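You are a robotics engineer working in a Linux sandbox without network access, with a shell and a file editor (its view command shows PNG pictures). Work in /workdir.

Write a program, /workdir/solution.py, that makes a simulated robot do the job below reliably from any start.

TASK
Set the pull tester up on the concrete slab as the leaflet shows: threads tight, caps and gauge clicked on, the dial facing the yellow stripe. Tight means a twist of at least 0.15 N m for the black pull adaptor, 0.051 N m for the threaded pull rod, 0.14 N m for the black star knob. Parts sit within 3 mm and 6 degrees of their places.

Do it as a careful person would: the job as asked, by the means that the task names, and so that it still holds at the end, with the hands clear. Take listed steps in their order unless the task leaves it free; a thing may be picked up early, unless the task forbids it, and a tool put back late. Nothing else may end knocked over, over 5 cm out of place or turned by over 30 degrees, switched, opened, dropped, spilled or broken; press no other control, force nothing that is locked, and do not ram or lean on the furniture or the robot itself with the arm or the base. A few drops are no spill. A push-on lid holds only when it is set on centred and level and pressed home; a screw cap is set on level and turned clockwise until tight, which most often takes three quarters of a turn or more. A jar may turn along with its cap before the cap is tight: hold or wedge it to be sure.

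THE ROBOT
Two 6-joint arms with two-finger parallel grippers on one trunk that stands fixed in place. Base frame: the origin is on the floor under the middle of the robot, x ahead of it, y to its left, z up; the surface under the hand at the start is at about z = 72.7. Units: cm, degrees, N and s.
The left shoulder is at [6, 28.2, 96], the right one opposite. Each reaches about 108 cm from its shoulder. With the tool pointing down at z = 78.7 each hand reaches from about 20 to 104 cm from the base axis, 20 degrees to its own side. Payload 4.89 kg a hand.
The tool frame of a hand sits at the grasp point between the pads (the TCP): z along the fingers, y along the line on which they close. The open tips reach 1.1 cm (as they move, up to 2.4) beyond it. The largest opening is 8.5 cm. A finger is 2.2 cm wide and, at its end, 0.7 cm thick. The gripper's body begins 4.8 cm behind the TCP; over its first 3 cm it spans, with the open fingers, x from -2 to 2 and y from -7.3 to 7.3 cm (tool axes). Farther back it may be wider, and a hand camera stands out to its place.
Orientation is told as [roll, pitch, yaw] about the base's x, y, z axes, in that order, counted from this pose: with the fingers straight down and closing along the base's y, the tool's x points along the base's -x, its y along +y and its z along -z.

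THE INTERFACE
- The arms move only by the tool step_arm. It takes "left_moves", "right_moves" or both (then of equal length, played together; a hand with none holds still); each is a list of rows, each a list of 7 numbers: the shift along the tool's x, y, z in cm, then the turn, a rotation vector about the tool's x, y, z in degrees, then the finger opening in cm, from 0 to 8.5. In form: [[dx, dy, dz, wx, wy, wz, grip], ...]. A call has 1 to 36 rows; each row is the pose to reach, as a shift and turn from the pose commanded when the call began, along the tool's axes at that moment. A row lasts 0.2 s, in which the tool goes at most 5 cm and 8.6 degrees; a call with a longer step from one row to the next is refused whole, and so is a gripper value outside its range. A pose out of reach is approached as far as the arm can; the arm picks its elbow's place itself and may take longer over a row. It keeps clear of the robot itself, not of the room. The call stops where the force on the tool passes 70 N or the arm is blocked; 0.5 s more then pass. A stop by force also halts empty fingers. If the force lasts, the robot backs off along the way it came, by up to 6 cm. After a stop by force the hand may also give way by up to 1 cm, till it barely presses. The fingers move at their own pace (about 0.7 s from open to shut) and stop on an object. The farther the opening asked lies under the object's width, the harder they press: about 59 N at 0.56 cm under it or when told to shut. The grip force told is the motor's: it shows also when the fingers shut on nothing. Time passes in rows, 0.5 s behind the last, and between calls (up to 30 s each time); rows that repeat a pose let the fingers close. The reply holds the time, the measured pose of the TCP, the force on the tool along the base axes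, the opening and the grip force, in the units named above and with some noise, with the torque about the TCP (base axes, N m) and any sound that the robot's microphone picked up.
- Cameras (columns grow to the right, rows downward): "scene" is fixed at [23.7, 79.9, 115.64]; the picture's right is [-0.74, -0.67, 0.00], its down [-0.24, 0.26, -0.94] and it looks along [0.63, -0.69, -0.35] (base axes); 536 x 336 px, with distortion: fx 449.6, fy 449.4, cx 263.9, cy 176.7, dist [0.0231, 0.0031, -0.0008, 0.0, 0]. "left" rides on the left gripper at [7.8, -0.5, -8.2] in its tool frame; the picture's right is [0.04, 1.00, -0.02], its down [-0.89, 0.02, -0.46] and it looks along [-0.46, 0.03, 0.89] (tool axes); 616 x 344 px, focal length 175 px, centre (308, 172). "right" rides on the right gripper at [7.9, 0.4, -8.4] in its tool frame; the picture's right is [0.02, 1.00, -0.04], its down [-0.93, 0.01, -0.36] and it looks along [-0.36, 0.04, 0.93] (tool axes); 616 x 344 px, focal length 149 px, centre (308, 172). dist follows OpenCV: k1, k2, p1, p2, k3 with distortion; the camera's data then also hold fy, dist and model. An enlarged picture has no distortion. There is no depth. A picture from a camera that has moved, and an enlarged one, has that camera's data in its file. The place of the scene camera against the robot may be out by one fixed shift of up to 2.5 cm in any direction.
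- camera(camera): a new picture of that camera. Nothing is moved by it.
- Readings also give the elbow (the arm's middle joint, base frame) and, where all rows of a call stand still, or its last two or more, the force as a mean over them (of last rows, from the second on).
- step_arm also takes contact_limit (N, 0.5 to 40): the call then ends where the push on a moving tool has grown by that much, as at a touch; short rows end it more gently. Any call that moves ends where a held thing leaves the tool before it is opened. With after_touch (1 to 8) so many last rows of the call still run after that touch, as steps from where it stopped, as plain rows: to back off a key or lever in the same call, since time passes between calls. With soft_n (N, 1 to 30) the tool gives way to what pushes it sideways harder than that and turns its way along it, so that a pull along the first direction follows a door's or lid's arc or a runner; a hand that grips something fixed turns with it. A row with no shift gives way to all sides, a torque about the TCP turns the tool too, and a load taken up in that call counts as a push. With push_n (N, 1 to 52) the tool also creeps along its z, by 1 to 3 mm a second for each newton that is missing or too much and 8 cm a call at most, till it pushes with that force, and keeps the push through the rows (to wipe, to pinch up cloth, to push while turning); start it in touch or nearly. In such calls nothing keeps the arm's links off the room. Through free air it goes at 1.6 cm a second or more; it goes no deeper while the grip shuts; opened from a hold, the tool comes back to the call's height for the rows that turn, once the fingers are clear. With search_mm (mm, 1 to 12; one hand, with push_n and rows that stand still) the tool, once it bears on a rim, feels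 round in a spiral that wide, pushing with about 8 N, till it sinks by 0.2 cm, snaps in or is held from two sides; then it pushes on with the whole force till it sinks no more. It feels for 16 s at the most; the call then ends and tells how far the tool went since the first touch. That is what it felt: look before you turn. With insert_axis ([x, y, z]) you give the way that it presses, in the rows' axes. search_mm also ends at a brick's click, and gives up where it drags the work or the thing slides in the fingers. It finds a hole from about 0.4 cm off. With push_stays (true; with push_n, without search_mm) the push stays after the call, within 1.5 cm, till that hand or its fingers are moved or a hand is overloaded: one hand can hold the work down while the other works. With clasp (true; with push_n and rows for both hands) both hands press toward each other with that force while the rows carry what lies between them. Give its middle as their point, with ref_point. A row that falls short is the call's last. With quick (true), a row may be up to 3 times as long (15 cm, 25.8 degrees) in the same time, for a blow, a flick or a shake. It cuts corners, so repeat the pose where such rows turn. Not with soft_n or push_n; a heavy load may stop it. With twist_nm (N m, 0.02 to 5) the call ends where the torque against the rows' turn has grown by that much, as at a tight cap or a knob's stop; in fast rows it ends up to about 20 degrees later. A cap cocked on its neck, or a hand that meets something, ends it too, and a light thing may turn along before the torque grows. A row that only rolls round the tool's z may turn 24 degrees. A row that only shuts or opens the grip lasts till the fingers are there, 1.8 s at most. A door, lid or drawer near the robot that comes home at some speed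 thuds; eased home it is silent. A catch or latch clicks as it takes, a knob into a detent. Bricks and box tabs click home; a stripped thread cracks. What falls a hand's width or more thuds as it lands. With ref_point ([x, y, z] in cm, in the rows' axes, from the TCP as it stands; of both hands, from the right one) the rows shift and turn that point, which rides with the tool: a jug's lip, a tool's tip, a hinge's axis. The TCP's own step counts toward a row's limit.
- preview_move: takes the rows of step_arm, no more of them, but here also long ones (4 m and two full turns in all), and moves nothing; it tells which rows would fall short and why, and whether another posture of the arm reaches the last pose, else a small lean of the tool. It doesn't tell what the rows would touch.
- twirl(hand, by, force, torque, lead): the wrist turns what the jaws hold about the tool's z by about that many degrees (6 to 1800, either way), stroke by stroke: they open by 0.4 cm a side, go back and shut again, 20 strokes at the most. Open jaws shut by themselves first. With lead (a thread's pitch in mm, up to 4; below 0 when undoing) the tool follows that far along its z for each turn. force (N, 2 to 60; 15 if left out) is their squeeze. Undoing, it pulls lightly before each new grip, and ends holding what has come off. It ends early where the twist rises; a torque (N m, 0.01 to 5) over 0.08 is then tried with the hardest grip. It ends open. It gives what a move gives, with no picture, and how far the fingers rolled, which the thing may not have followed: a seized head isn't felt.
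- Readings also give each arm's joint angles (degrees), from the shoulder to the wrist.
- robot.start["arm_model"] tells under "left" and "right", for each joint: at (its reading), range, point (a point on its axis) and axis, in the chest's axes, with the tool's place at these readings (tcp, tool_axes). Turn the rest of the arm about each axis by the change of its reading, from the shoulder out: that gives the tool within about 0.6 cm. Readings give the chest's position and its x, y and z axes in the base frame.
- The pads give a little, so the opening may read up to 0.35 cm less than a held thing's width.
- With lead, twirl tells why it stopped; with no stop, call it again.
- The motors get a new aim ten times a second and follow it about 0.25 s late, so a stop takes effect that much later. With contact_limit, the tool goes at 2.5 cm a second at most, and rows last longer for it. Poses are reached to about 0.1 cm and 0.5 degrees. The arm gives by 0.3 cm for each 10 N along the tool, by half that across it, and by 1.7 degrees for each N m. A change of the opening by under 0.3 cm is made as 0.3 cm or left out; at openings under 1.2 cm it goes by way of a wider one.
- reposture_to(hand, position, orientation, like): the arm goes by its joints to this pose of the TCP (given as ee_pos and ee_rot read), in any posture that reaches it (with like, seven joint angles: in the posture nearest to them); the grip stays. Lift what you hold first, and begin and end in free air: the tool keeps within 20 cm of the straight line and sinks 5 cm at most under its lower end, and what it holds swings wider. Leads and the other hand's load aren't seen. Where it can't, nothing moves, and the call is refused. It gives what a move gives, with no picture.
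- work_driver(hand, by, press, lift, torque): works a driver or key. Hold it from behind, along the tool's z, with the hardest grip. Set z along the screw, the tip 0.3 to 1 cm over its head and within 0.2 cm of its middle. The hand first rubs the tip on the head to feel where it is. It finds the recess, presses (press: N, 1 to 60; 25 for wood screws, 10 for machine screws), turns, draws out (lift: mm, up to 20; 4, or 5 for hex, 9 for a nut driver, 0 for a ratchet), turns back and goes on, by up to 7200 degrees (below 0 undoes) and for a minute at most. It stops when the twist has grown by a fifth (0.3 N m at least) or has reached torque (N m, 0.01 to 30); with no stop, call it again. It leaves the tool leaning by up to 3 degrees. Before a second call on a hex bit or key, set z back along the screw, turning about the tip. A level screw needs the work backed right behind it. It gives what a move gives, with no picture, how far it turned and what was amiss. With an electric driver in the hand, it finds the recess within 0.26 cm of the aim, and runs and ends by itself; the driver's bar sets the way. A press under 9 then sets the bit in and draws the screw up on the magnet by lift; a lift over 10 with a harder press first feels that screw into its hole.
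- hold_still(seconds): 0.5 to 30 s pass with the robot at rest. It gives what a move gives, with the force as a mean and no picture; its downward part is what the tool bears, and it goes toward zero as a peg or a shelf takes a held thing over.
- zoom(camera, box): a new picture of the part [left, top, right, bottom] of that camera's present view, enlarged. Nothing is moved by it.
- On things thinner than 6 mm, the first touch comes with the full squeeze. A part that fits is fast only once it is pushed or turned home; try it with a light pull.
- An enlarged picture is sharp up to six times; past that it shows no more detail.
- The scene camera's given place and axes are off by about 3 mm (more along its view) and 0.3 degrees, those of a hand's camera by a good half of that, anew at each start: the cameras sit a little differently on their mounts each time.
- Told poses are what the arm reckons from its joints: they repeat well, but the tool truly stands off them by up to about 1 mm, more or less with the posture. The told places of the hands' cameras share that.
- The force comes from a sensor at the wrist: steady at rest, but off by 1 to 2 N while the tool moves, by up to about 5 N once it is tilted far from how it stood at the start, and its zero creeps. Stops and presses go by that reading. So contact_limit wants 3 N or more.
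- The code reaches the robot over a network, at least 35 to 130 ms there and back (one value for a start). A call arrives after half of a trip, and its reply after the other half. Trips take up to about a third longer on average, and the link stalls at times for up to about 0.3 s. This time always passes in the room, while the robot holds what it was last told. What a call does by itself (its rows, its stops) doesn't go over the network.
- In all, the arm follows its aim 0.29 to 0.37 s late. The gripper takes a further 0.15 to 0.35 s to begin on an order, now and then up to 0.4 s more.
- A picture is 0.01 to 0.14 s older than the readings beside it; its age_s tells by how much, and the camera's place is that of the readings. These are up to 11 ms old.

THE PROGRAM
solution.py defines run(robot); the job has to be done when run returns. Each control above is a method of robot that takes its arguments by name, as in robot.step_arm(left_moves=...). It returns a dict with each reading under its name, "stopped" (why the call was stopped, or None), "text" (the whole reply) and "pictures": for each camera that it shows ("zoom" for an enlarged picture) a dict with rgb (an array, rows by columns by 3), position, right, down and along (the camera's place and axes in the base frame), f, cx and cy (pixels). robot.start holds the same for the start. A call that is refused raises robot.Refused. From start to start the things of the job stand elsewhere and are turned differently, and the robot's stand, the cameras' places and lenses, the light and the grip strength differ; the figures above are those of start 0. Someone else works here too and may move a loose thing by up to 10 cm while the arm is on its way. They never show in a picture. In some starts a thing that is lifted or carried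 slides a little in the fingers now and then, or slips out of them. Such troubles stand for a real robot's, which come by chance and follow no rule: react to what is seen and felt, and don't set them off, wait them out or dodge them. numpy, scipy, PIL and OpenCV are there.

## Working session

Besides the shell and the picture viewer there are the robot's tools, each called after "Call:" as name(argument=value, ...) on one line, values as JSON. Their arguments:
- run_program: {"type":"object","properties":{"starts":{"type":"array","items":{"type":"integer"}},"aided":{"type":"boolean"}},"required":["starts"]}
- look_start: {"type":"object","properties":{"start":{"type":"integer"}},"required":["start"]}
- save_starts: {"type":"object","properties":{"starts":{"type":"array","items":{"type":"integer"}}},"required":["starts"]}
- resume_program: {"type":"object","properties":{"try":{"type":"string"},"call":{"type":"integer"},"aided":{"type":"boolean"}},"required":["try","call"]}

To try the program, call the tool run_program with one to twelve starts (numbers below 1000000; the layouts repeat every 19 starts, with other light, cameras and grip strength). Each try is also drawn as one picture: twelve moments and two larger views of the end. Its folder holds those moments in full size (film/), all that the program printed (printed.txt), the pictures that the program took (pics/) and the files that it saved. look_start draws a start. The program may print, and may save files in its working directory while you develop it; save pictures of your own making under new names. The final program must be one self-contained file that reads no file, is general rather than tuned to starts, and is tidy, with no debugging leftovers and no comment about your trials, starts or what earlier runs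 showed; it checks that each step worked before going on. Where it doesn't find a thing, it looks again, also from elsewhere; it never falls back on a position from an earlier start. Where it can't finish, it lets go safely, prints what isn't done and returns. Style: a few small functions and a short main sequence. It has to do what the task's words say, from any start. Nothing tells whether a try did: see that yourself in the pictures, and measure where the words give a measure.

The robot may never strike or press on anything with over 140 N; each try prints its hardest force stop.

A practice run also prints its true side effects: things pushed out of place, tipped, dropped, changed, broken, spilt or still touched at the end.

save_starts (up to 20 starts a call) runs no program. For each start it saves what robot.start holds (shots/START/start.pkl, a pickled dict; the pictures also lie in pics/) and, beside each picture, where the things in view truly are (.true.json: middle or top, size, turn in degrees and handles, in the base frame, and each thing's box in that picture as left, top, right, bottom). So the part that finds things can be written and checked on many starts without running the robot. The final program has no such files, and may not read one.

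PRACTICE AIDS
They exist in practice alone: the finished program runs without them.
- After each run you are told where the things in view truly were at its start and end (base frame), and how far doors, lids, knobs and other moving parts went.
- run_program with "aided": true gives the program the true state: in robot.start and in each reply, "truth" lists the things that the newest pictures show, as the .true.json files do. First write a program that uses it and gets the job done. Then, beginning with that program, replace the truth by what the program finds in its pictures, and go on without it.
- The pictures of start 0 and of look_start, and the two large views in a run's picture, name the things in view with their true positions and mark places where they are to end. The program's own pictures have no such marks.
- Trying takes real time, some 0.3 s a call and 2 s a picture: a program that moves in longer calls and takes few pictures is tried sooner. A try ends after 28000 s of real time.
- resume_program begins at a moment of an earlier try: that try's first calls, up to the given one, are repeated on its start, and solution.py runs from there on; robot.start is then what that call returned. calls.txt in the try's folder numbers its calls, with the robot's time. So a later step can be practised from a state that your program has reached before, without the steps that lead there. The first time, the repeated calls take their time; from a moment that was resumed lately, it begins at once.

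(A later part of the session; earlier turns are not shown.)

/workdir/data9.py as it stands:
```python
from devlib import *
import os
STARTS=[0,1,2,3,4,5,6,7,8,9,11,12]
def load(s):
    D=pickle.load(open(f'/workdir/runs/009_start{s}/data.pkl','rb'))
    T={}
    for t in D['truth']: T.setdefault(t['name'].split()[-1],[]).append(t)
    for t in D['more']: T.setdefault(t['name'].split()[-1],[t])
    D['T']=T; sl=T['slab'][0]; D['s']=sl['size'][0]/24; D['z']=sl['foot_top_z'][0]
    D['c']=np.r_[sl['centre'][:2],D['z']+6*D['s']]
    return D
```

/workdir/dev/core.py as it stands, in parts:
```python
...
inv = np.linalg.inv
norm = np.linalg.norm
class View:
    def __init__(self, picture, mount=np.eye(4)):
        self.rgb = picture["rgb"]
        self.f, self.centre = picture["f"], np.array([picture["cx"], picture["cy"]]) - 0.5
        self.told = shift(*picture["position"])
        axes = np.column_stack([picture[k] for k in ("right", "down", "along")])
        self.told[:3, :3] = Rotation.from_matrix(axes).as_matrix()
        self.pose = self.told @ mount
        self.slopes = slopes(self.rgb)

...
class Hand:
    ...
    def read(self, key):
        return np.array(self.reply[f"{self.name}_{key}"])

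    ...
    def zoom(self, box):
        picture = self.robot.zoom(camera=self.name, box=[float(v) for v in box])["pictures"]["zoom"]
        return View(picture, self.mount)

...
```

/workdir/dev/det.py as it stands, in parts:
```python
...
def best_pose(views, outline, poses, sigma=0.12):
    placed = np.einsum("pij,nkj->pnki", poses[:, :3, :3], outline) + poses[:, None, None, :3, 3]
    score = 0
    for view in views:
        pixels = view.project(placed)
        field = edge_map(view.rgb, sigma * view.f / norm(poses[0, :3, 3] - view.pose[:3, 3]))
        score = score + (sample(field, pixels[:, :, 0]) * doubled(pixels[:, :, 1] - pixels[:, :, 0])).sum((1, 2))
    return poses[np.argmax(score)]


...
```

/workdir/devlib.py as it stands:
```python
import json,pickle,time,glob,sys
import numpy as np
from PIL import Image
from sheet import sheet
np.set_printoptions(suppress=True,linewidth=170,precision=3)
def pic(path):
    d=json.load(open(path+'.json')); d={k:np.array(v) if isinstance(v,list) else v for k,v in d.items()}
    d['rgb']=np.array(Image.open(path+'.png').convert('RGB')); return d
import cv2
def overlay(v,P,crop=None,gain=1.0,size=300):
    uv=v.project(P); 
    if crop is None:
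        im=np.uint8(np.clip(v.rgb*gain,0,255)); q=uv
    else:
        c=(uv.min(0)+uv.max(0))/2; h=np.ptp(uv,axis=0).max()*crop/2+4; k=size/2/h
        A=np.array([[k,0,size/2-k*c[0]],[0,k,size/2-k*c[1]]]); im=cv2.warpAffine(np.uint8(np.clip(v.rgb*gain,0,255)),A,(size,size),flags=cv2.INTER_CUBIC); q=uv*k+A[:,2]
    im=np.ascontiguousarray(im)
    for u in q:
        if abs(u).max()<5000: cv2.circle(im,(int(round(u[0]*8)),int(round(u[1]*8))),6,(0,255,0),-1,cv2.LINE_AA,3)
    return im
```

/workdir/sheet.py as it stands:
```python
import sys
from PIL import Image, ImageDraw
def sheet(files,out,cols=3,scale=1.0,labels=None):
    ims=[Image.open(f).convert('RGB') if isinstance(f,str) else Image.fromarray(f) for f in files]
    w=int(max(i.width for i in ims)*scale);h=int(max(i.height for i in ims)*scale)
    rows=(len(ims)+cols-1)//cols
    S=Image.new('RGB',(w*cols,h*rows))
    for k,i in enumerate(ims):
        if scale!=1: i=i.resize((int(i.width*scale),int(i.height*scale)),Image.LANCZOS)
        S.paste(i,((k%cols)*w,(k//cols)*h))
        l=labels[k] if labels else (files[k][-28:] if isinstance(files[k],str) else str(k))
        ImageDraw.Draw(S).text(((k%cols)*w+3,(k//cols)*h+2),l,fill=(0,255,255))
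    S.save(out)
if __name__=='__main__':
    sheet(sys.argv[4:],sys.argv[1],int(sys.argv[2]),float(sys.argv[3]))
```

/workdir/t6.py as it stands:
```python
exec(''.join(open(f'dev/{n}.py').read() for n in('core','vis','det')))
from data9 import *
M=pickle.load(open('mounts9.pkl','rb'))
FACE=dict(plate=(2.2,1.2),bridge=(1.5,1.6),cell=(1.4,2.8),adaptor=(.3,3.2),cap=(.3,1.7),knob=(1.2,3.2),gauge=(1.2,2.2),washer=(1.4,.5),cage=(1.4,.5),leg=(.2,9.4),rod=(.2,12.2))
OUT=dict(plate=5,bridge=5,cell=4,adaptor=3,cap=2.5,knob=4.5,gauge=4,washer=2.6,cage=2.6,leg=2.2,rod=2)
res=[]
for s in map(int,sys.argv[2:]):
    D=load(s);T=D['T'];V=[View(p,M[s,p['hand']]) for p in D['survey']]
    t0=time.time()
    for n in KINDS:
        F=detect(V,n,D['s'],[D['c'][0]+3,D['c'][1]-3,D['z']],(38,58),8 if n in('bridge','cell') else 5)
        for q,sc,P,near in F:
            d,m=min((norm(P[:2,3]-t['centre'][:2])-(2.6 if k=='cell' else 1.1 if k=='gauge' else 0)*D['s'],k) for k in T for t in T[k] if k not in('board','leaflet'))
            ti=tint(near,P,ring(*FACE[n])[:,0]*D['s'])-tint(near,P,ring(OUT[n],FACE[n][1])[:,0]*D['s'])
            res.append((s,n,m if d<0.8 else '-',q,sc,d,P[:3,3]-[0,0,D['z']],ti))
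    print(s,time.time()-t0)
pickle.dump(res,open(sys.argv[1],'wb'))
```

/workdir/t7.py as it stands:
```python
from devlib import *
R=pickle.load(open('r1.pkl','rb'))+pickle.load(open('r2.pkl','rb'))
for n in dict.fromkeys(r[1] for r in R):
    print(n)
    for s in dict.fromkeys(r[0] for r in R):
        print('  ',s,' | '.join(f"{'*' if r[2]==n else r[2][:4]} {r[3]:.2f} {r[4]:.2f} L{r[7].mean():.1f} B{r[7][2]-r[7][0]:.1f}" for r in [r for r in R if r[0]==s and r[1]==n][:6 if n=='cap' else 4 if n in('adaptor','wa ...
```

View /workdir/v1.jpg

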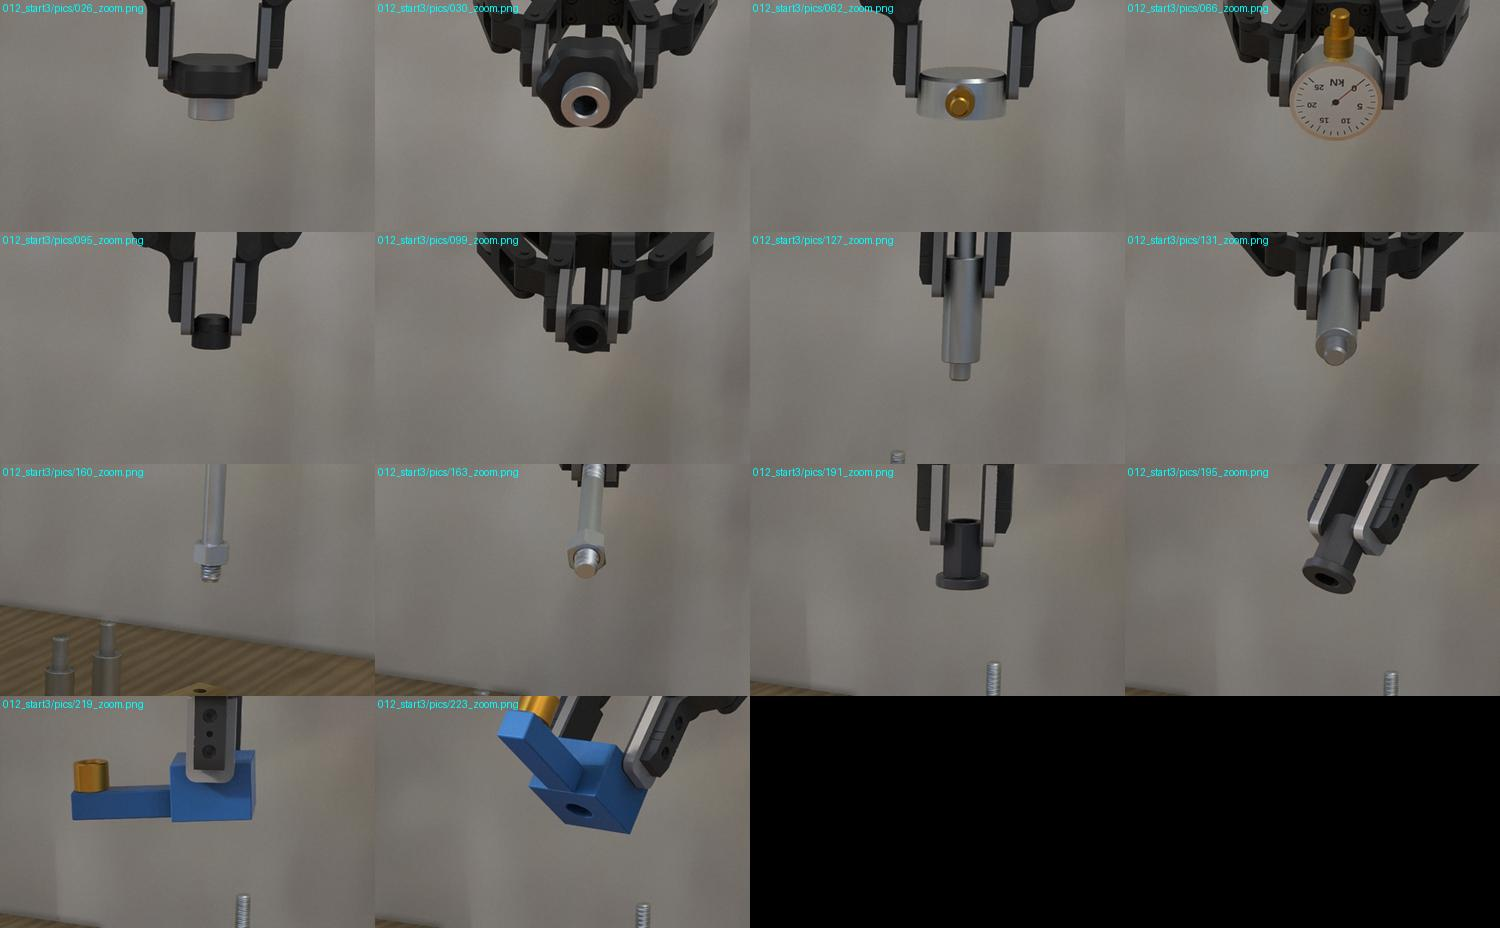

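```bash
cd /workdir && mkdir -p src && cat > src/a_geometry.py <<'EOF'
"""Sets the pull tester up on the concrete slab. Lengths are in cm, angles in degrees."""
from dataclasses import dataclass
from itertools import product

import cv2
import numpy as np
from numpy.linalg import inv, norm
from scipy import ndimage, optimize
from scipy.spatial import ConvexHull
from scipy.spatial.transform import Rotation


class Trouble(Exception):
    """A step did not turn out as it should."""


# ---------------------------------------------------------------- poses (4 x 4 matrices)

UP = np.array([0.0, 0.0, 1.0])
SAME = np.eye(4)
DOWNWARD = np.diag([-1.0, 1.0, -1.0, 1.0])


def shift(x=0.0, y=0.0, z=0.0):
    pose = np.eye(4)
    pose[:3, 3] = x, y, z
    return pose


def turn(x=0.0, y=0.0, z=0.0):
    pose = np.eye(4)
    pose[:3, :3] = cv2.Rodrigues(np.radians([x, y, z]))[0]
    return pose


def turn_of(pose):
    return Rotation.from_matrix(pose[:3, :3]).as_rotvec(degrees=True)


def carry(pose, points):
    return np.asarray(points) @ pose[:3, :3].T + pose[:3, 3]


def about(point, motion):
    return shift(*point) @ motion @ shift(*-np.asarray(point))


def wrap(angle):
    return (angle + 180) % 360 - 180


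def unit(v):
    return v / (norm(v, axis=-1, keepdims=True) + 1e-12)


def bearing(v):
    return np.degrees(np.arctan2(v[1], v[0]))


def swing(a, b):
    """The shortest turn, as a rotation vector, that takes direction a to b."""
    axis = np.cross(a, b)
    return unit(axis) * np.degrees(np.arctan2(norm(axis), np.dot(a, b)))


EOF
cat > src/b_shapes.py <<'EOF'
# ---------------------------------------------------------------- shapes

def lathe(*profile, sides=24, lobes=0.0, at=SAME):
    """A body of revolution, as a stack of rings, from (radius, height) pairs. A single ring is just a mark."""
    angles = np.linspace(0, 2 * np.pi, sides, endpoint=False)
    section = np.exp(1j * angles) * (1 + lobes * np.cos(6 * angles)) / np.cos(np.pi / sides)
    return carry(at, [np.c_[r * section.real, r * section.imag, np.full(sides, z)] for r, z in profile])


def block(half_x, half_y, *heights, at=SAME):
    return carry(at, [[(a * half_x, b * half_y, z) for a, b in ((1, 1), (-1, 1), (-1, -1), (1, -1))] for z in heights])


def edge_points(rings):
    """Points on a body's edges: each with a second one just ahead, and its normal if it lies on a round wall."""
    walls = unit(rings - rings.mean(1, keepdims=True)) * (rings.shape[1] > 8)
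    lines = [(a, b, 0 * a) for ring in rings for a, b in zip(ring, np.roll(ring, 1, 0))]
    lines += [line for k in range(len(rings) - 1) for line in zip(rings[k], rings[k + 1], walls[k])
              if norm(line[1] - line[0]) > 0.6]
    for a, b, normal in lines:
        count = int(np.clip(norm(b - a) / 0.25, 1, 40))
        for point in np.linspace(a, b, 2 * count + 1)[1::2]:
            yield point, point + 0.01 * unit(b - a), normal


class Shape:
    """A thing's form: convex bodies to keep clear of, and edges to know it by."""

    def __init__(self, bodies, size=1.0):
        bodies = [body * size for body in bodies]
        self.edges = np.array([point for body in bodies for point in edge_points(body)])
        self.points = self.edges[:, 0]
        self.middle = (self.points.min(0) + self.points.max(0)) / 2
        self.radius = norm(self.points - self.middle, axis=1).max()
        self.hulls = [np.unique(ConvexHull(body.reshape(-1, 3)).equations.round(4), axis=0)
                      for body in bodies if len(body) > 1]

    def outline(self, pose, eye):
        """The edges that can be seen from the eye, as pairs of points in the shape's own axes."""
        rays = unit(carry(inv(pose), eye) - self.points)
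        along = unit(self.edges[:, 1] - self.points)
        seen = abs((self.edges[:, 2] * rays).sum(1)) <= 0.13 * norm(np.cross(along, rays), axis=1)
        for hull in self.hulls:
            slope = rays @ hull[:, :3].T + 1e-9
            crossing = -(self.points @ hull[:, :3].T + hull[:, 3] + 0.01) / slope
            seen &= np.where(slope > 0, crossing, 99).min(1) - np.where(slope < 0, crossing, 0).max(1) < 0.35
        return self.edges[seen, :2]


def twice(body):
    return [body, carry(turn(z=180), body)]


def bore(radius, *heights, x=0.0, y=0.0):
    return [lathe((radius, z), at=shift(x, y)) for z in heights]


SLAB = [block(12, 8.5, -6, 0), block(11, 0.9, 0, at=shift(y=-7.1)), lathe((.6, 0), (.6, 1.18), (.48, 1.3)),
        *twice(lathe((.4, 0), (.4, 1.47), (.27, 1.6), at=shift(3.8)))]
BOARD = [block(12.5, 11.5, 0, .9), block(10.5, 1.4, .9, 2.7, at=shift(y=8.5)),
         *(lathe((.55, 1.7), (.55, 2.6), at=shift(x, .5)) for x in (-8.5, -2, 4.5))]
LEAFLET = [block(21, 15, -1, 0, at=turn(x=61) @ shift(y=15))]
PLATE = [block(8.5, 2.7, 0, 1.2), *bore(1.68, 0, 1.2),
         *(ring for x, r in ((3.8, .43), (6.8, .63)) for side in (1, -1) for ring in bore(r, 0, 1.2, x=side * x))]
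BRIDGE = [block(8.5, 2.7, 0, 1.6), *twice(block(.25, 2, 1.6, 2.1, at=shift(2.45))),
          *bore(.7, 0, 1.6), *bore(.65, 0, 1.6, x=6.8), *bore(.65, 0, 1.6, x=-6.8)]
CELL = [block(2, 2, 0, 2.8), block(2.55, .8, 0, 1.4, at=shift(4.55)), lathe((.9, 1.4), (.9, 2.8), at=shift(6.2)),
        *bore(.71, 0, 2.8), *bore(.56, 2.8, x=6.2)]
ADAPTOR = [lathe((1.35, 0), (1.35, .45)), lathe((.95, .45), (.95, 3.2), sides=6), *bore(.66, 0, 3.2)]
ROD = [lathe((.55, 0), (.55, 1.1)), lathe((.95, 1.1), (.95, 2.1), sides=6), lathe((.58, 2.1), (.58, 12.1), (.5, 12.2))]
LEG = [lathe((.6, 0), (.6, 1.1)), lathe((1.1, 1.1), (1.1, 6.8)), lathe((.6, 6.8), (.6, 9.25), (.48, 9.4))]
CAP = [lathe((1.1, 0), (1.1, 1.4), (.8, 1.7)), *bore(.68, 0)]
WASHER = [lathe((1.58, 0), (1.58, .5)), *bore(.68, 0, .5)]
CAGE = [lathe((1.58, 0), (1.58, .55)), *bore(.68, 0, .55),
        *(lathe((.2, .55), sides=6, at=turn(z=a) @ shift(1.12)) for a in range(0, 360, 36))]
KNOB = [lathe((1.25, 0), (1.25, 1.4)), *bore(.66, 0),
        lathe((2.3, 1.4), (2.58, 1.7), (2.58, 2.9), (2.3, 3.2), sides=48, lobes=.062)]
GAUGE = [lathe((.5, 0), (.5, 1.1)), lathe((.8, 1.1), (.8, 2.35)),
         lathe((2.35, -1.1), (2.5, -.9), (2.5, 1.1), sides=36, at=shift(z=4.8) @ turn(y=90))]


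EOF
cat > src/c_vision.py <<'EOF'
# ---------------------------------------------------------------- pictures

def blur(image, sigma):
    return cv2.GaussianBlur(np.float32(image), (0, 0), sigma)


def sample(image, pixels):
    return cv2.remap(image, np.float32(pixels), None, cv2.INTER_LINEAR)


def slopes(rgb):
    smooth = np.log(blur(rgb, 0.9) + 15)
    return [cv2.Sobel(smooth, cv2.CV_32F, *order, scale=1 / 8) for order in ((1, 0), (0, 1))]


def edge_map(rgb, sigma):
    """Edges as vectors of doubled angle, so that it doesn't matter which side is the brighter one."""
    du, dv = slopes(rgb)
    field = np.dstack([(du * du - dv * dv).sum(-1), (2 * du * dv).sum(-1)])
    return blur(field / (norm(field, axis=-1, keepdims=True) + 0.045 ** 2), sigma)


def doubled(directions):
    """What edge_map holds on a line that runs in this direction."""
    x, y = np.moveaxis(unit(directions), -1, 0)
    return np.stack([y * y - x * x, -2 * x * y], -1)


def level_grid(centre, half, per_cm):
    xs, ys = (np.arange(-h, h, 1 / per_cm) + c for c, h in zip(centre, np.broadcast_to(half, 2)))
    return np.stack(np.broadcast_arrays(xs[None], ys[:, None], centre[2]), -1)


class View:
    """A picture with its camera. The mount corrects the camera's told place."""

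    def __init__(self, picture, mount=SAME):
        self.rgb = picture["rgb"]
        self.size = np.array(self.rgb.shape[1::-1])
        self.f, self.centre = picture["f"], np.array([picture["cx"], picture["cy"]]) - 0.5
        self.told = shift(*picture["position"])
        axes = np.column_stack([picture[key] for key in ("right", "down", "along")])
        self.told[:3, :3] = Rotation.from_matrix(axes).as_matrix()
        self.pose = self.told @ mount
        self.slopes = slopes(self.rgb)

    @property
    def eye(self):
        return self.pose[:3, 3]

    def per_cm(self, point):
        return self.f / norm(point - self.eye)

    def project(self, points):
        local = carry(inv(self.pose), points)
        return self.centre + self.f * local[..., :2] / np.maximum(local[..., 2:], 0.1)

    def shows(self, points):
        pixels = self.project(points)
        return np.all((pixels > 3) & (pixels < self.size - 4), axis=-1)

    def on_level(self, pixels, z):
        rays = (pixels - self.centre) / self.f @ self.pose[:3, :2].T + self.pose[:3, 2]
        return self.eye + rays * (z - self.eye[2]) / rays[..., 2:]


# ---------------------------------------------------------------- matching shapes to pictures

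def edge_offsets(view, pairs, spread):
    """For each outline point: its normal in the picture, how far off an edge lies along it, and how clearly."""
    pixels = view.project(pairs)
    normal = unit(pixels[:, 1] - pixels[:, 0])[:, ::-1] * (1, -1)
    width = max(spread * view.per_cm(pairs[:, 0].mean(0)), 0.9)
    steps = np.arange(-3 * width, 3 * width, 0.25 if width < 3 else 0.5)
    probes = pixels[:, :1] + normal[:, None] * steps[:, None]
    du, dv = (sample(slope, probes) for slope in view.slopes)
    nu, nv = np.float32(normal).T[..., None, None]
    strength = np.maximum(norm(du * nu + dv * nv, axis=-1) - norm(du * nv - dv * nu, axis=-1), 0)
    strength = ndimage.gaussian_filter1d(strength, 2)
    peaks = strength * (strength == ndimage.maximum_filter1d(strength, 5))
    votes = peaks ** 2 / (peaks ** 2 + 0.04 ** 2) * np.exp(-0.5 * (steps / width) ** 2)
    return normal, votes @ steps / (votes.sum(1) + 1e-6), votes.max(1), width


def fit(views, shape, pose, freedom, reach=0.25):
    """Draws a shape onto the pictures' edges. Gives its pose and the share of its outline that was found.

    Freedom is the likely error in x, y, z, in the turns about these, and in size."""
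    def moved(x):
        x = x * freedom
        return about(middle, shift(*x[:3]) @ turn(*x[3:6]) @ np.diag([1 + x[6]] * 3 + [1])) @ pose

    middle, x = carry(pose, shape.middle), np.zeros(7)
    outlines = [shape.outline(pose, view.eye) for view in views]
    for spread in np.geomspace(reach, 0.02, 12):
        rows, wanted = [np.eye(7)], [-x]
        trials = [moved(x + step) for step in np.eye(8, 7, -1) * 0.01]
        for view, outline in zip(views, outlines):
            placed = np.array([carry(trial, outline) for trial in trials])
            normal, offset, weight, width = edge_offsets(view, placed[0], spread)
            pixels, gain = view.project(placed[:, :, 0]), np.sqrt(weight) / width
            rows.append((((pixels[1:] - pixels[0]) * normal).sum(-1) * 100 * gain).T)
            wanted.append(offset * gain)
        x += np.linalg.lstsq(np.vstack(rows), np.concatenate(wanted), rcond=None)[0]
    found = [edge_offsets(view, carry(moved(x), outline), 0.05)[2].mean() for view, outline in zip(views, outlines)]
    return moved(x), np.mean(sorted(found)[-3:])


def best_pose(views, shape, poses, sigma=0.12):
    """Of poses that show the same sides, the one whose outline lies best on the pictures' edges."""
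    poses, score = np.array(poses), 0
    for view in views:
        outline = shape.outline(poses[len(poses) // 2], view.eye)
        outline = outline[::len(outline) // 120 + 1]
        pixels = view.project(np.einsum("pij,nkj->pnki", poses[:, :3, :3], outline) + poses[:, None, None, :3, 3])
        field = edge_map(view.rgb, sigma * view.per_cm(poses[0, :3, 3]))
        score = score + (sample(field, pixels[:, :, 0]) * doubled(pixels[:, :, 1] - pixels[:, :, 0])).sum((1, 2))
    return poses[np.argmax(score)]


EOF
cat > t8.py <<'EOF'
from devlib import *
for f in sorted(glob.glob('src/[a-c]*.py')): exec(open(f).read())
s=0.938
def tip(g): return 2.40-5.715*(1-np.sqrt(1-((g/2-.59)/5.715)**2))
fs=sorted(glob.glob('runs/012_start3/pics/*zoom.png')); ims=[]
for k,(side,n,B,z,w) in enumerate(((-1,'knob',KNOB,2.4,4.8),(-1,'gauge',GAUGE,1,5),(-1,'cap',CAP,.9,2.2),(-1,'leg',LEG,4.8,2.2),(-1,'rod',ROD,9.5,1.2),(1,'adaptor',ADAPTOR,2.2,1.9),(1,'cell',CELL,2,4))):
    A=shift(50,side*6+4,104); sh=Shape(B,s)
    for j,P in enumerate((A@turn(z=110 if n!='cell' else 20),A@turn(z=110)@turn(y=-65) if side<0 else A@turn(z=80)@turn(y=-40))):
        v=View(pic(fs[2*k+j][:-4])); res=[]
        for a in (0,180,20,40):
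            Q=P@shift(z=-z*s-tip(w*s))@turn(z=a)
            if n=='gauge': Q=Q@shift(z=1.1*s)@turn(y=90)@shift(z=-4.8*s)
            Q=best_pose([v],sh,[shift(*(v.pose[:3,0]*a+v.pose[:3,1]*b))@Q for a in np.arange(-2.5,2.6,.1) for b in np.arange(-2.5,2.6,.1)])
            res.append(fit([v],sh,Q,[.1,.1,.1,1,1,3,0]))
        Q,q=max(res,key=lambda r:r[1]); print(n,round(q,2),len(sh.points))
        ims.append(overlay(v,carry(Q,sh.outline(Q,v.eye)[:,0])[v.shows(carry(Q,sh.outline(Q,v.eye)[:,0]))],1.15,2.0,360))
sheet(ims,'v1.jpg',5)
EOF
python3 t8.py | tr '\n' ';'
```

```text
knob 0.61 576;knob 0.59 576;gauge 0.65 648;gauge 0.67 648;cap 0.62 216;cap 0.64 216;leg 0.48 984;leg 0.7 984;rod 0.27 1170;rod 0.41 1170;adaptor 0.68 204;adaptor 0.56 204;cell 0.65 520;cell 0.61 520;
```

View /workdir/v1.jpg

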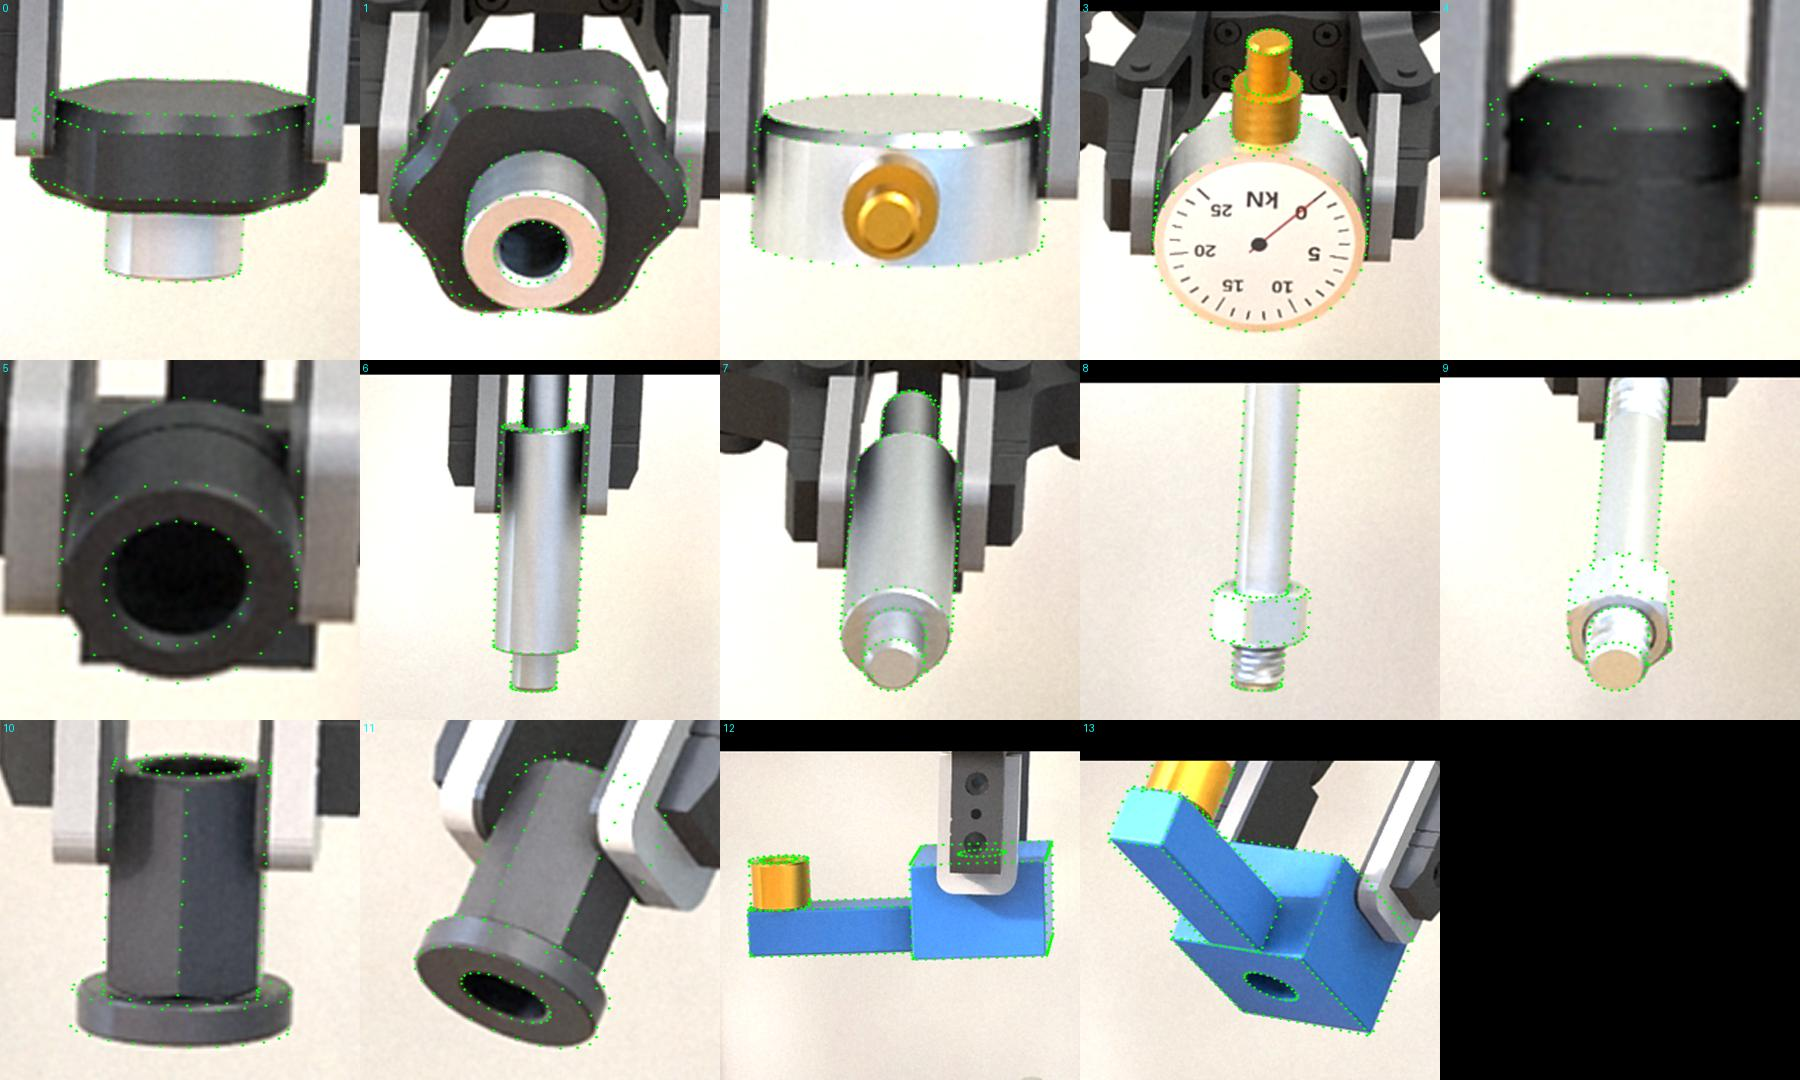

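```bash
cd /workdir && sed -i 's/CAP = \[lathe((1.1, 0), (1.1, 1.4), (.8, 1.7)), \*bore(.68, 0)\]/CAP = [lathe((1.08, 0), (1.08, 1.4), (.8, 1.7)), *bore(.64, 0)]/' src/b_shapes.py && cat > src/d_search.py <<'EOF'
class Area:
    """The edges that several views show on a stretch of the table, for sliding outlines over."""

    def __init__(self, views, centre, half, per_cm=6):
        self.views, self.per_cm, self.layers, self.fields = views, per_cm, {}, []
        self.grid = level_grid(centre, half, per_cm)
        for view in views:
            rgb = blur(view.rgb, 0.1 + 0.3 * view.per_cm(centre) / per_cm)
            field = np.dstack([edge_map(sample(rgb, view.project(self.grid)), 0.7), np.ones(self.grid.shape[:2])])
            share = ndimage.minimum_filter(view.shows(self.grid), 5) * unit(view.eye - self.grid)[..., 2] ** 2
            self.fields.append(np.float32(field * share[..., None]))

    def layer(self, z):
        """The views' edges as they fall together at this height."""
        if z not in self.layers:
            total, corner = 0, self.grid[0, 0]
            for view, field in zip(self.views, self.fields):
                ratio = (view.eye[2] - z) / (view.eye[2] - corner[2])
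                zoom = np.c_[ratio * np.eye(2), (1 - ratio) * (view.eye - corner)[:2] * self.per_cm]
                total = total + cv2.warpAffine(field, zoom, field.shape[1::-1])
            self.layers[z] = [np.pad(total[..., k] / (total[..., 2] + 0.3), 80) for k in (0, 1)]
        return self.layers[z]

    def match(self, shape, pose):
        outline = carry(pose, shape.outline(pose, carry(pose, shape.middle) + 40 * UP))
        outline = outline[::len(outline) // 90 + 1]
        score = np.zeros(self.grid.shape[:2], np.float32)
        for point, wanted in zip(outline[:, 0], doubled((outline[:, 1] - outline[:, 0])[:, :2])):
            x, y = 80 + np.round(point[:2] * self.per_cm).astype(int)
            for plane, amount in zip(self.layer(round(point[2] * 3) / 3), wanted):
                score = cv2.scaleAdd(plane[y:y + score.shape[0], x:x + score.shape[1]], amount, score)
        return score

    def spots(self, shape, rest, period, count):
        """The poses, at the height and tilt of the given one, in which the shape most likely lies here."""
        rest = shift(*-carry(rest, shape.middle)[:2]) @ rest
        poses = [turn(z=yaw) @ rest for yaw in np.arange(0, period, 130 / shape.radius / self.per_cm)]
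        best, which = -np.inf, 0
        for index, pose in enumerate(poses):
            score = self.match(shape, pose)
            best, which = np.maximum(best, score), np.where(score > best, index, which)
        peaks = np.flatnonzero(best == ndimage.maximum_filter(best, 9))
        peaks = peaks[np.argsort(-best.flat[peaks])[:count]]
        return [shift(*self.grid.reshape(-1, 3)[peak, :2]) @ poses[which.flat[peak]] for peak in peaks]

    def nearest(self, point):
        return sorted((view for view in self.views if view.shows(point)), key=lambda view: norm(view.eye - point))[:4]


def colour(views, shape, pose):
    """A thing's lightness against its surroundings, its redness and its blueness, as logarithms."""
    points = carry(pose, shape.middle + 0.75 * (shape.points - shape.middle))[None]
    tints = []
    for view in views:
        red, green, blue = np.log(np.median(sample(view.rgb, view.project(points))[0], 0) + 8)
        tints.append([green - np.log(np.median(view.rgb[::4, ::4, 1]) + 8), red - green, blue - green])
    return np.median(tints, 0)


EOF
cat > t9.py <<'EOF'
from data9 import *
for f in sorted(glob.glob('src/[a-d]*.py')): exec(open(f).read())
M=pickle.load(open('mounts9.pkl','rb'))
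def V(p,s,cal=True):
    m=M[s,p['hand']] if (s,p['hand']) in M else M[s][p['hand']]
    if m.shape!=(4,4): m=shift(*m[:3])@turn(*m[3:6])
    return View(p,m if cal else SAME)
if __name__=='__main__':
  ims=[]
  for s in STARTS:
    D=load(s); t0=time.time()
    views=[V(p,s,False) for p in D['first']]
    area=Area(views,np.array([65,3,78.5]),(42,34),2); res=[]
    for size in (.94,1,1.06):
        sh=Shape(SLAB,size)
        for z in (78,79.5):
            for P in area.spots(sh,shift(z=z),360,1):
                Q,q=fit(views,sh,P,[1,1,1,0,0,4,.04],.8); res.append((q,Q,size))
    q,Q,size=max(res,key=lambda r:r[0])
    print(s,np.round([r[0] for r in res],2),Q[:3,3]-D['c'],round(size*norm(Q[:3,0])/D['s'],3),round(bearing(Q[:3,0])-D['T']['slab'][0]['yaw'],1),round(time.time()-t0,1))
    if s in (0,8,9,11):
        t=D['T']['leaflet'][0]; k=t['size'][0]/42; sh=Shape(LEAFLET,k); P=shift(*t['centre'][:2],D['z']+.4)@turn(z=t['yaw'])@shift(y=-t['size'][1]/2)
        ims+=[overlay(v,carry(P,sh.points)) for v in views]
  sheet(ims,'v1.jpg',2)
EOF
grep -n "cx" t7.py t6.py | head -3; python3 t9.py
```

```text
0 [0.15 0.1  0.08 0.19 0.36 0.1 ] [-0.031  0.056 -0.051] 0.991 -0.8 2.2
1 [0.56 0.53 0.56 0.53 0.25 0.23] [ 0.323 -0.039 -0.188] 1.0 -0.5 2.2
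2 [0.26 0.35 0.38 0.56 0.56 0.56] [-0.201 -0.175 -0.062] 0.989 0.1 2.1
3 [0.59 0.59 0.36 0.26 0.26 0.18] [-0.143  0.403  0.105] 0.989 0.2 2.0
4 [0.26 0.32 0.52 0.53 0.42 0.53] [-0.179 -0.124 -0.034] 0.99 0.5 2.1
5 [0.55 0.38 0.54 0.5  0.26 0.23] [ 0.104  0.124 -0.397] 1.001 0.4 2.2
6 [0.22 0.22 0.26 0.45 0.36 0.45] [-0.042 -0.007  0.093] 0.999 0.1 2.1
7 [0.56 0.56 0.56 0.56 0.33 0.27] [-0.087 -0.171 -0.   ] 0.986 -0.2 2.1
8 [0.4  0.53 0.52 0.38 0.52 0.21] [ 0.075 -0.16  -0.134] 0.991 0.3 2.0
9 [0.15 0.19 0.15 0.18 0.23 0.12] [-18.858 -24.795  -1.368] 0.988 163.2 2.1
11 [0.46 0.36 0.36 0.3  0.17 0.21] [-0.316 -0.019 -0.104] 0.996 -0.1 2.1
12 [0.3  0.17 0.56 0.56 0.56 0.56] [-0.096 -0.308  0.03 ] 0.994 0.3 2.0
```

View /workdir/v1.jpg

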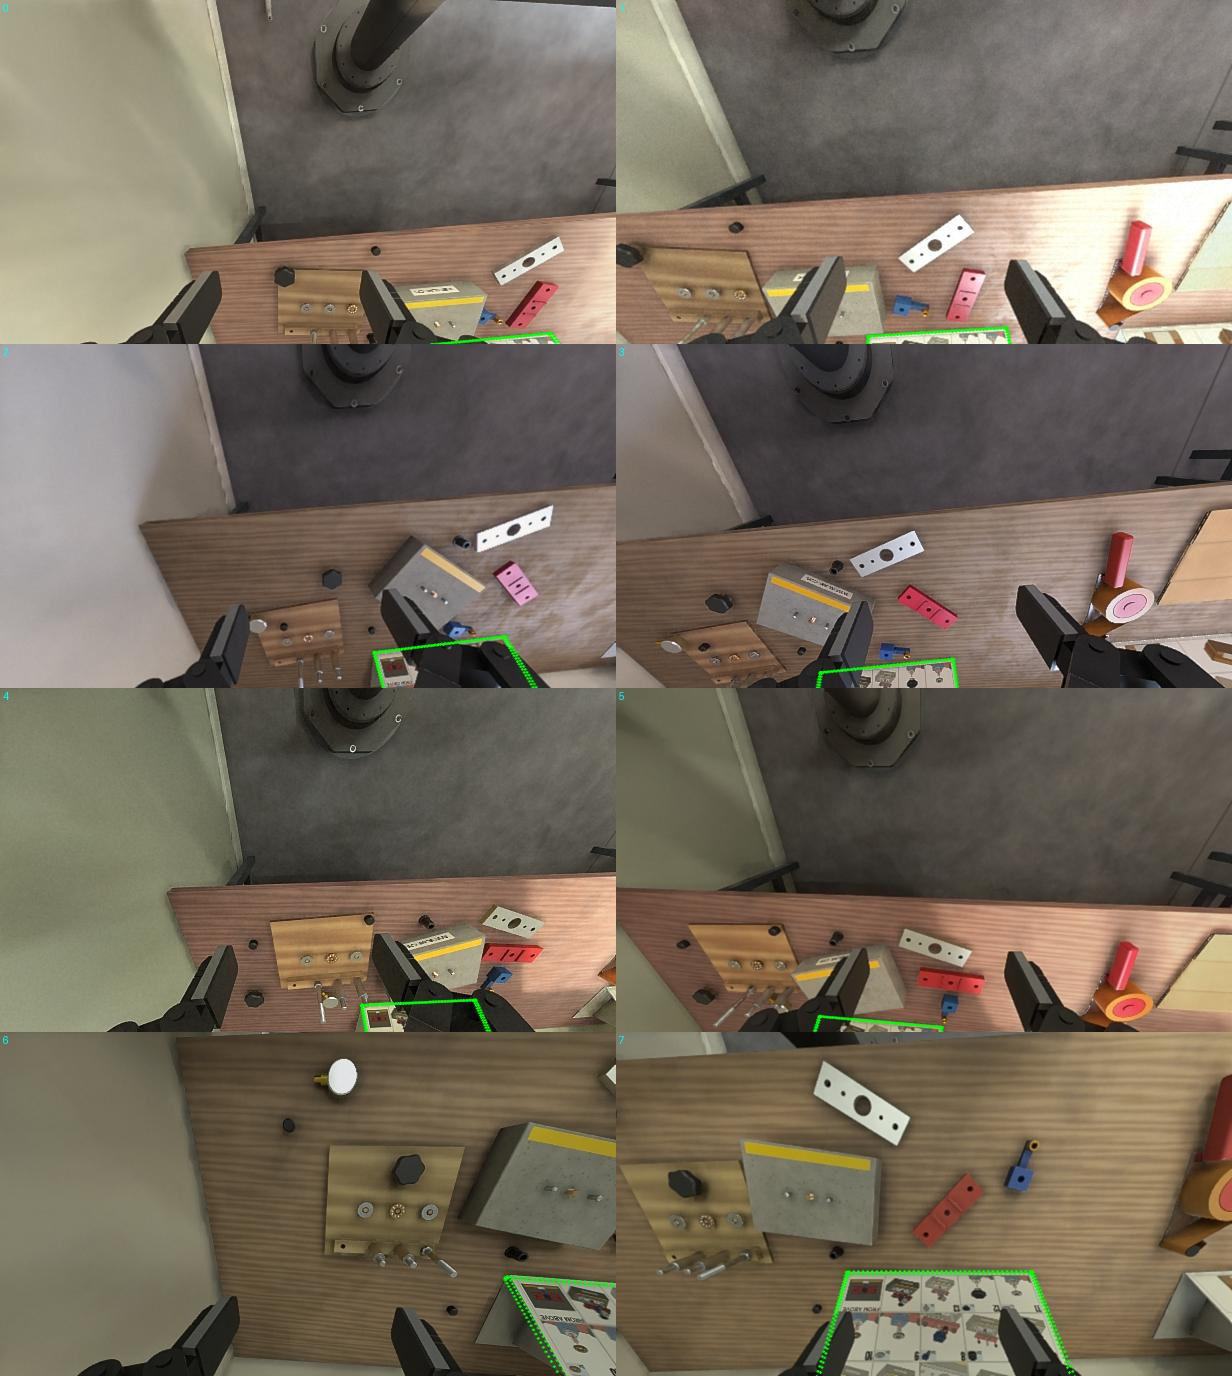

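```bash
cd /workdir && sed -i "s/    return View(p,m if cal else SAME)/    return View(dict(p,cx=p['cx']+.5,cy=p['cy']+.5),m if cal else SAME)/" t9.py && cat > t10.py <<'EOF'
from t9 import *
K=dict(plate=(PLATE,180,[0]),bridge=(BRIDGE,180,[0]),cell=(CELL,360,[0]),adaptor=(ADAPTOR,60,[0,.9]),cap=(CAP,1,[0,.9]),knob=(KNOB,60,[0,.9]),gauge=(GAUGE,360,[0,.9]),
 washer=(WASHER,1,[1.7]),cage=(CAGE,36,[1.7]),leg=(LEG,1,[1.6]),rod=(ROD,60,[1.6]),board=(BOARD,360,[0]))
out={}
for s in STARTS[int(sys.argv[1])::2]:
    D=load(s); t0=time.time(); k=D['s']
    views=[V(p,s) for p in D['survey']]
    c=np.r_[D['c'][:2]+(3,-3),D['z']]
    area=Area(views,c,(38,58)); coarse=Area(views,c,(38,58),3)
    for n,(B,per,levels) in K.items():
        sh=Shape(B,k); rest=shift(z=1.1*k)@turn(y=90) if n=='gauge' else SAME
        for l in levels:
            for P in (coarse if n=='board' else area).spots(sh,shift(z=D['z']+l*k)@rest,per,5 if sh.radius<5 or n in('leg','rod') else 2):
                near=area.nearest(carry(P,sh.middle))
                if not near: continue
                Q,q=fit(near,sh,P,[.3,.3,.05,0,0,3,0],.25); m=carry(Q,sh.middle)
                what=[(nn,abs(Q[2,3]-rest[2,3]-t['foot_top_z'][0])<.4) for nn,ts in D['T'].items() for t in ts if norm(np.array(t['centre'][:2])-m[:2])<(.6 if nn==n else 1.5)]
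                out.setdefault(n,[]).append((s,what[0] if what else ('-',0),q,colour(near,sh,Q),m))
    print(s,round(time.time()-t0),end='; ',flush=True)
pickle.dump(out,open(f'r{sys.argv[1]}.pkl','wb'))
EOF
cat > t11.py <<'EOF'
from devlib import *
a,b=[pickle.load(open(f'r{k}.pkl','rb')) for k in (0,1)]
for n in a:
    R=a[n]+b[n]; good=[r for r in R if r[1]==(n,True)]; best={}
    for r in good:
        key=(r[0],round(r[4][0]/2),round(r[4][1]/2))
        if key not in best or best[key][2]<r[2]: best[key]=r
    good=list(best.values()); C=np.array([r[3] for r in good])
    print(n,len(good),'q',np.round(sorted(r[2] for r in good)[:4],2),round(max(r[2] for r in good),2),'col',C.min(0).round(2),C.max(0).round(2))
    bad=sorted([r for r in R if r[1]!=(n,True)],key=lambda r:-r[2]); seen={}
    for r in bad: seen.setdefault(r[1][0],r)
    print('     ',[(r[0],r[1][0],round(r[2],2),*r[3].round(1).tolist()) for r in list(seen.values())[:4]])
EOF
export OMP_NUM_THREADS=1; python3 t10.py 0 & python3 t10.py 1; wait; echo; python3 t11.py | sed 's/np.float64//g'
```

```text
1 11; 0 11; 3 11; 2 11; 5 10; 4 11; 7 11; 6 11; 9 12; 8 11; 12 12; 11 11; 
plate 12 q [0.51 0.52 0.57 0.62] 0.79 col [ 0.52 -0.06 -0.15] [0.79 0.13 0.12]
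      [(8, 'bridge', (0.63), -0.5, 1.1, 0.3)]
bridge 12 q [0.57 0.58 0.6  0.63] 0.74 col [-0.68  0.72 -0.37] [-0.36  1.29  0.29]
      [(4, 'plate', (0.49), 0.7, 0.0, -0.0), (8, '-', (0.36), -0.5, 1.0, 0.3)]
cell 12 q [0.55 0.56 0.56 0.59] 0.74 col [-0.73 -0.48  0.15] [-0.24 -0.1   0.47]
      [(4, '-', (0.45), -0.3, 0.1, -0.2), (3, 'board', (0.23), -0.0, 0.2, -0.4)]
adaptor 12 q [0.42 0.43 0.47 0.47] 0.58 col [-1.31  0.02 -0.24] [-0.96  0.26  0.06]
      [(5, 'adaptor', (0.48), -1.1, 0.0, -0.0), (9, 'cap', (0.42), -0.5, 0.1, -0.2), (0, 'cage', (0.41), 0.1, 0.2, -0.6), (6, '-', (0.39), -0.5, 0.2, -0.1)]
cap 23 q [0.57 0.58 0.62 0.63] 0.79 col [-0.87 -0.06 -0.15] [-0.4   0.1   0.06]
      [(8, 'cap', (0.6), -0.7, 0.0, 0.0), (8, '-', (0.54), 0.1, 0.2, -0.5), (1, 'cage', (0.54), 0.2, 0.3, -0.4), (5, 'adaptor', (0.52), -1.1, 0.0, -0.1)]
knob 12 q [0.53 0.59 0.59 0.6 ] 0.74 col [-0.83 -0.06 -0.14] [-0.31  0.14  0.07]
      [(7, 'knob', (0.63), -0.7, -0.0, -0.0), (8, 'gauge', (0.48), 0.4, 0.0, -0.0), (0, '-', (0.4), 0.5, 0.0, -0.1), (7, 'cage', (0.26), 0.0, 0.1, -0.4)]
gauge 4 q [0.4  0.4  0.44 0.44] 0.44 col [ 0.11 -0.   -0.06] [0.42 0.13 0.03]
      [(11, '-', (0.54), 0.4, -0.0, -0.1), (7, 'gauge', (0.4), 0.5, -0.0, -0.0), (1, 'knob', (0.4), -0.5, 0.0, 0.0), (9, 'plate', (0.28), 0.7, 0.0, -0.2)]
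washer 24 q [0.77 0.78 0.81 0.82] 0.91 col [ 0.1  -0.02 -0.2 ] [0.48 0.1  0.02]
      [(2, 'cage', (0.79), 0.1, 0.2, -0.4), (2, 'plate', (0.43), -0.3, 0.1, -0.0), (6, '-', (0.35), -0.4, 0.2, -0.1), (8, 'cap', (0.33), -0.7, 0.0, 0.0)]
cage 12 q [0.55 0.59 0.63 0.66] 0.72 col [-0.06  0.12 -0.63] [ 0.42  0.3  -0.2 ]
      [(7, 'washer', (0.49), 0.4, -0.0, -0.0), (1, '-', (0.33), -0.2, 0.2, -0.3), (2, 'plate', (0.26), -0.4, 0.1, -0.0), (9, 'cap', (0.26), -0.5, 0.0, -0.2)]
leg 24 q [0.39 0.46 0.49 0.5 ] 0.64 col [-0.42  0.07 -0.31] [ 0.07  0.23 -0.06]
      [(9, '-', (0.39), -0.5, 0.2, -0.2), (11, 'washer', (0.26), 0.1, 0.1, -0.3), (7, 'adaptor', (0.25), -0.2, 0.0, -0.2), (7, 'bridge', (0.11), -0.3, 0.5, -0.2)]
rod 12 q [0.48 0.48 0.53 0.53] 0.57 col [-0.16  0.01 -0.19] [ 0.11  0.18 -0.  ]
      [(8, 'adaptor', (0.33), -0.3, 0.1, -0.0), (5, '-', (0.28), 0.0, 0.0, -0.0), (4, 'cap', (0.25), -0.4, 0.1, -0.0), (1, 'plate', (0.13), 0.1, 0.1, 0.0)]
board 12 q [0.48 0.48 0.5  0.51] 0.64 col [-0.09  0.11 -0.4 ] [ 0.1   0.28 -0.22]
      [(6, '-', (0.3), 0.0, 0.3, -0.2), (0, 'slab', (0.28), 0.3, 0.0, -0.2)]
```

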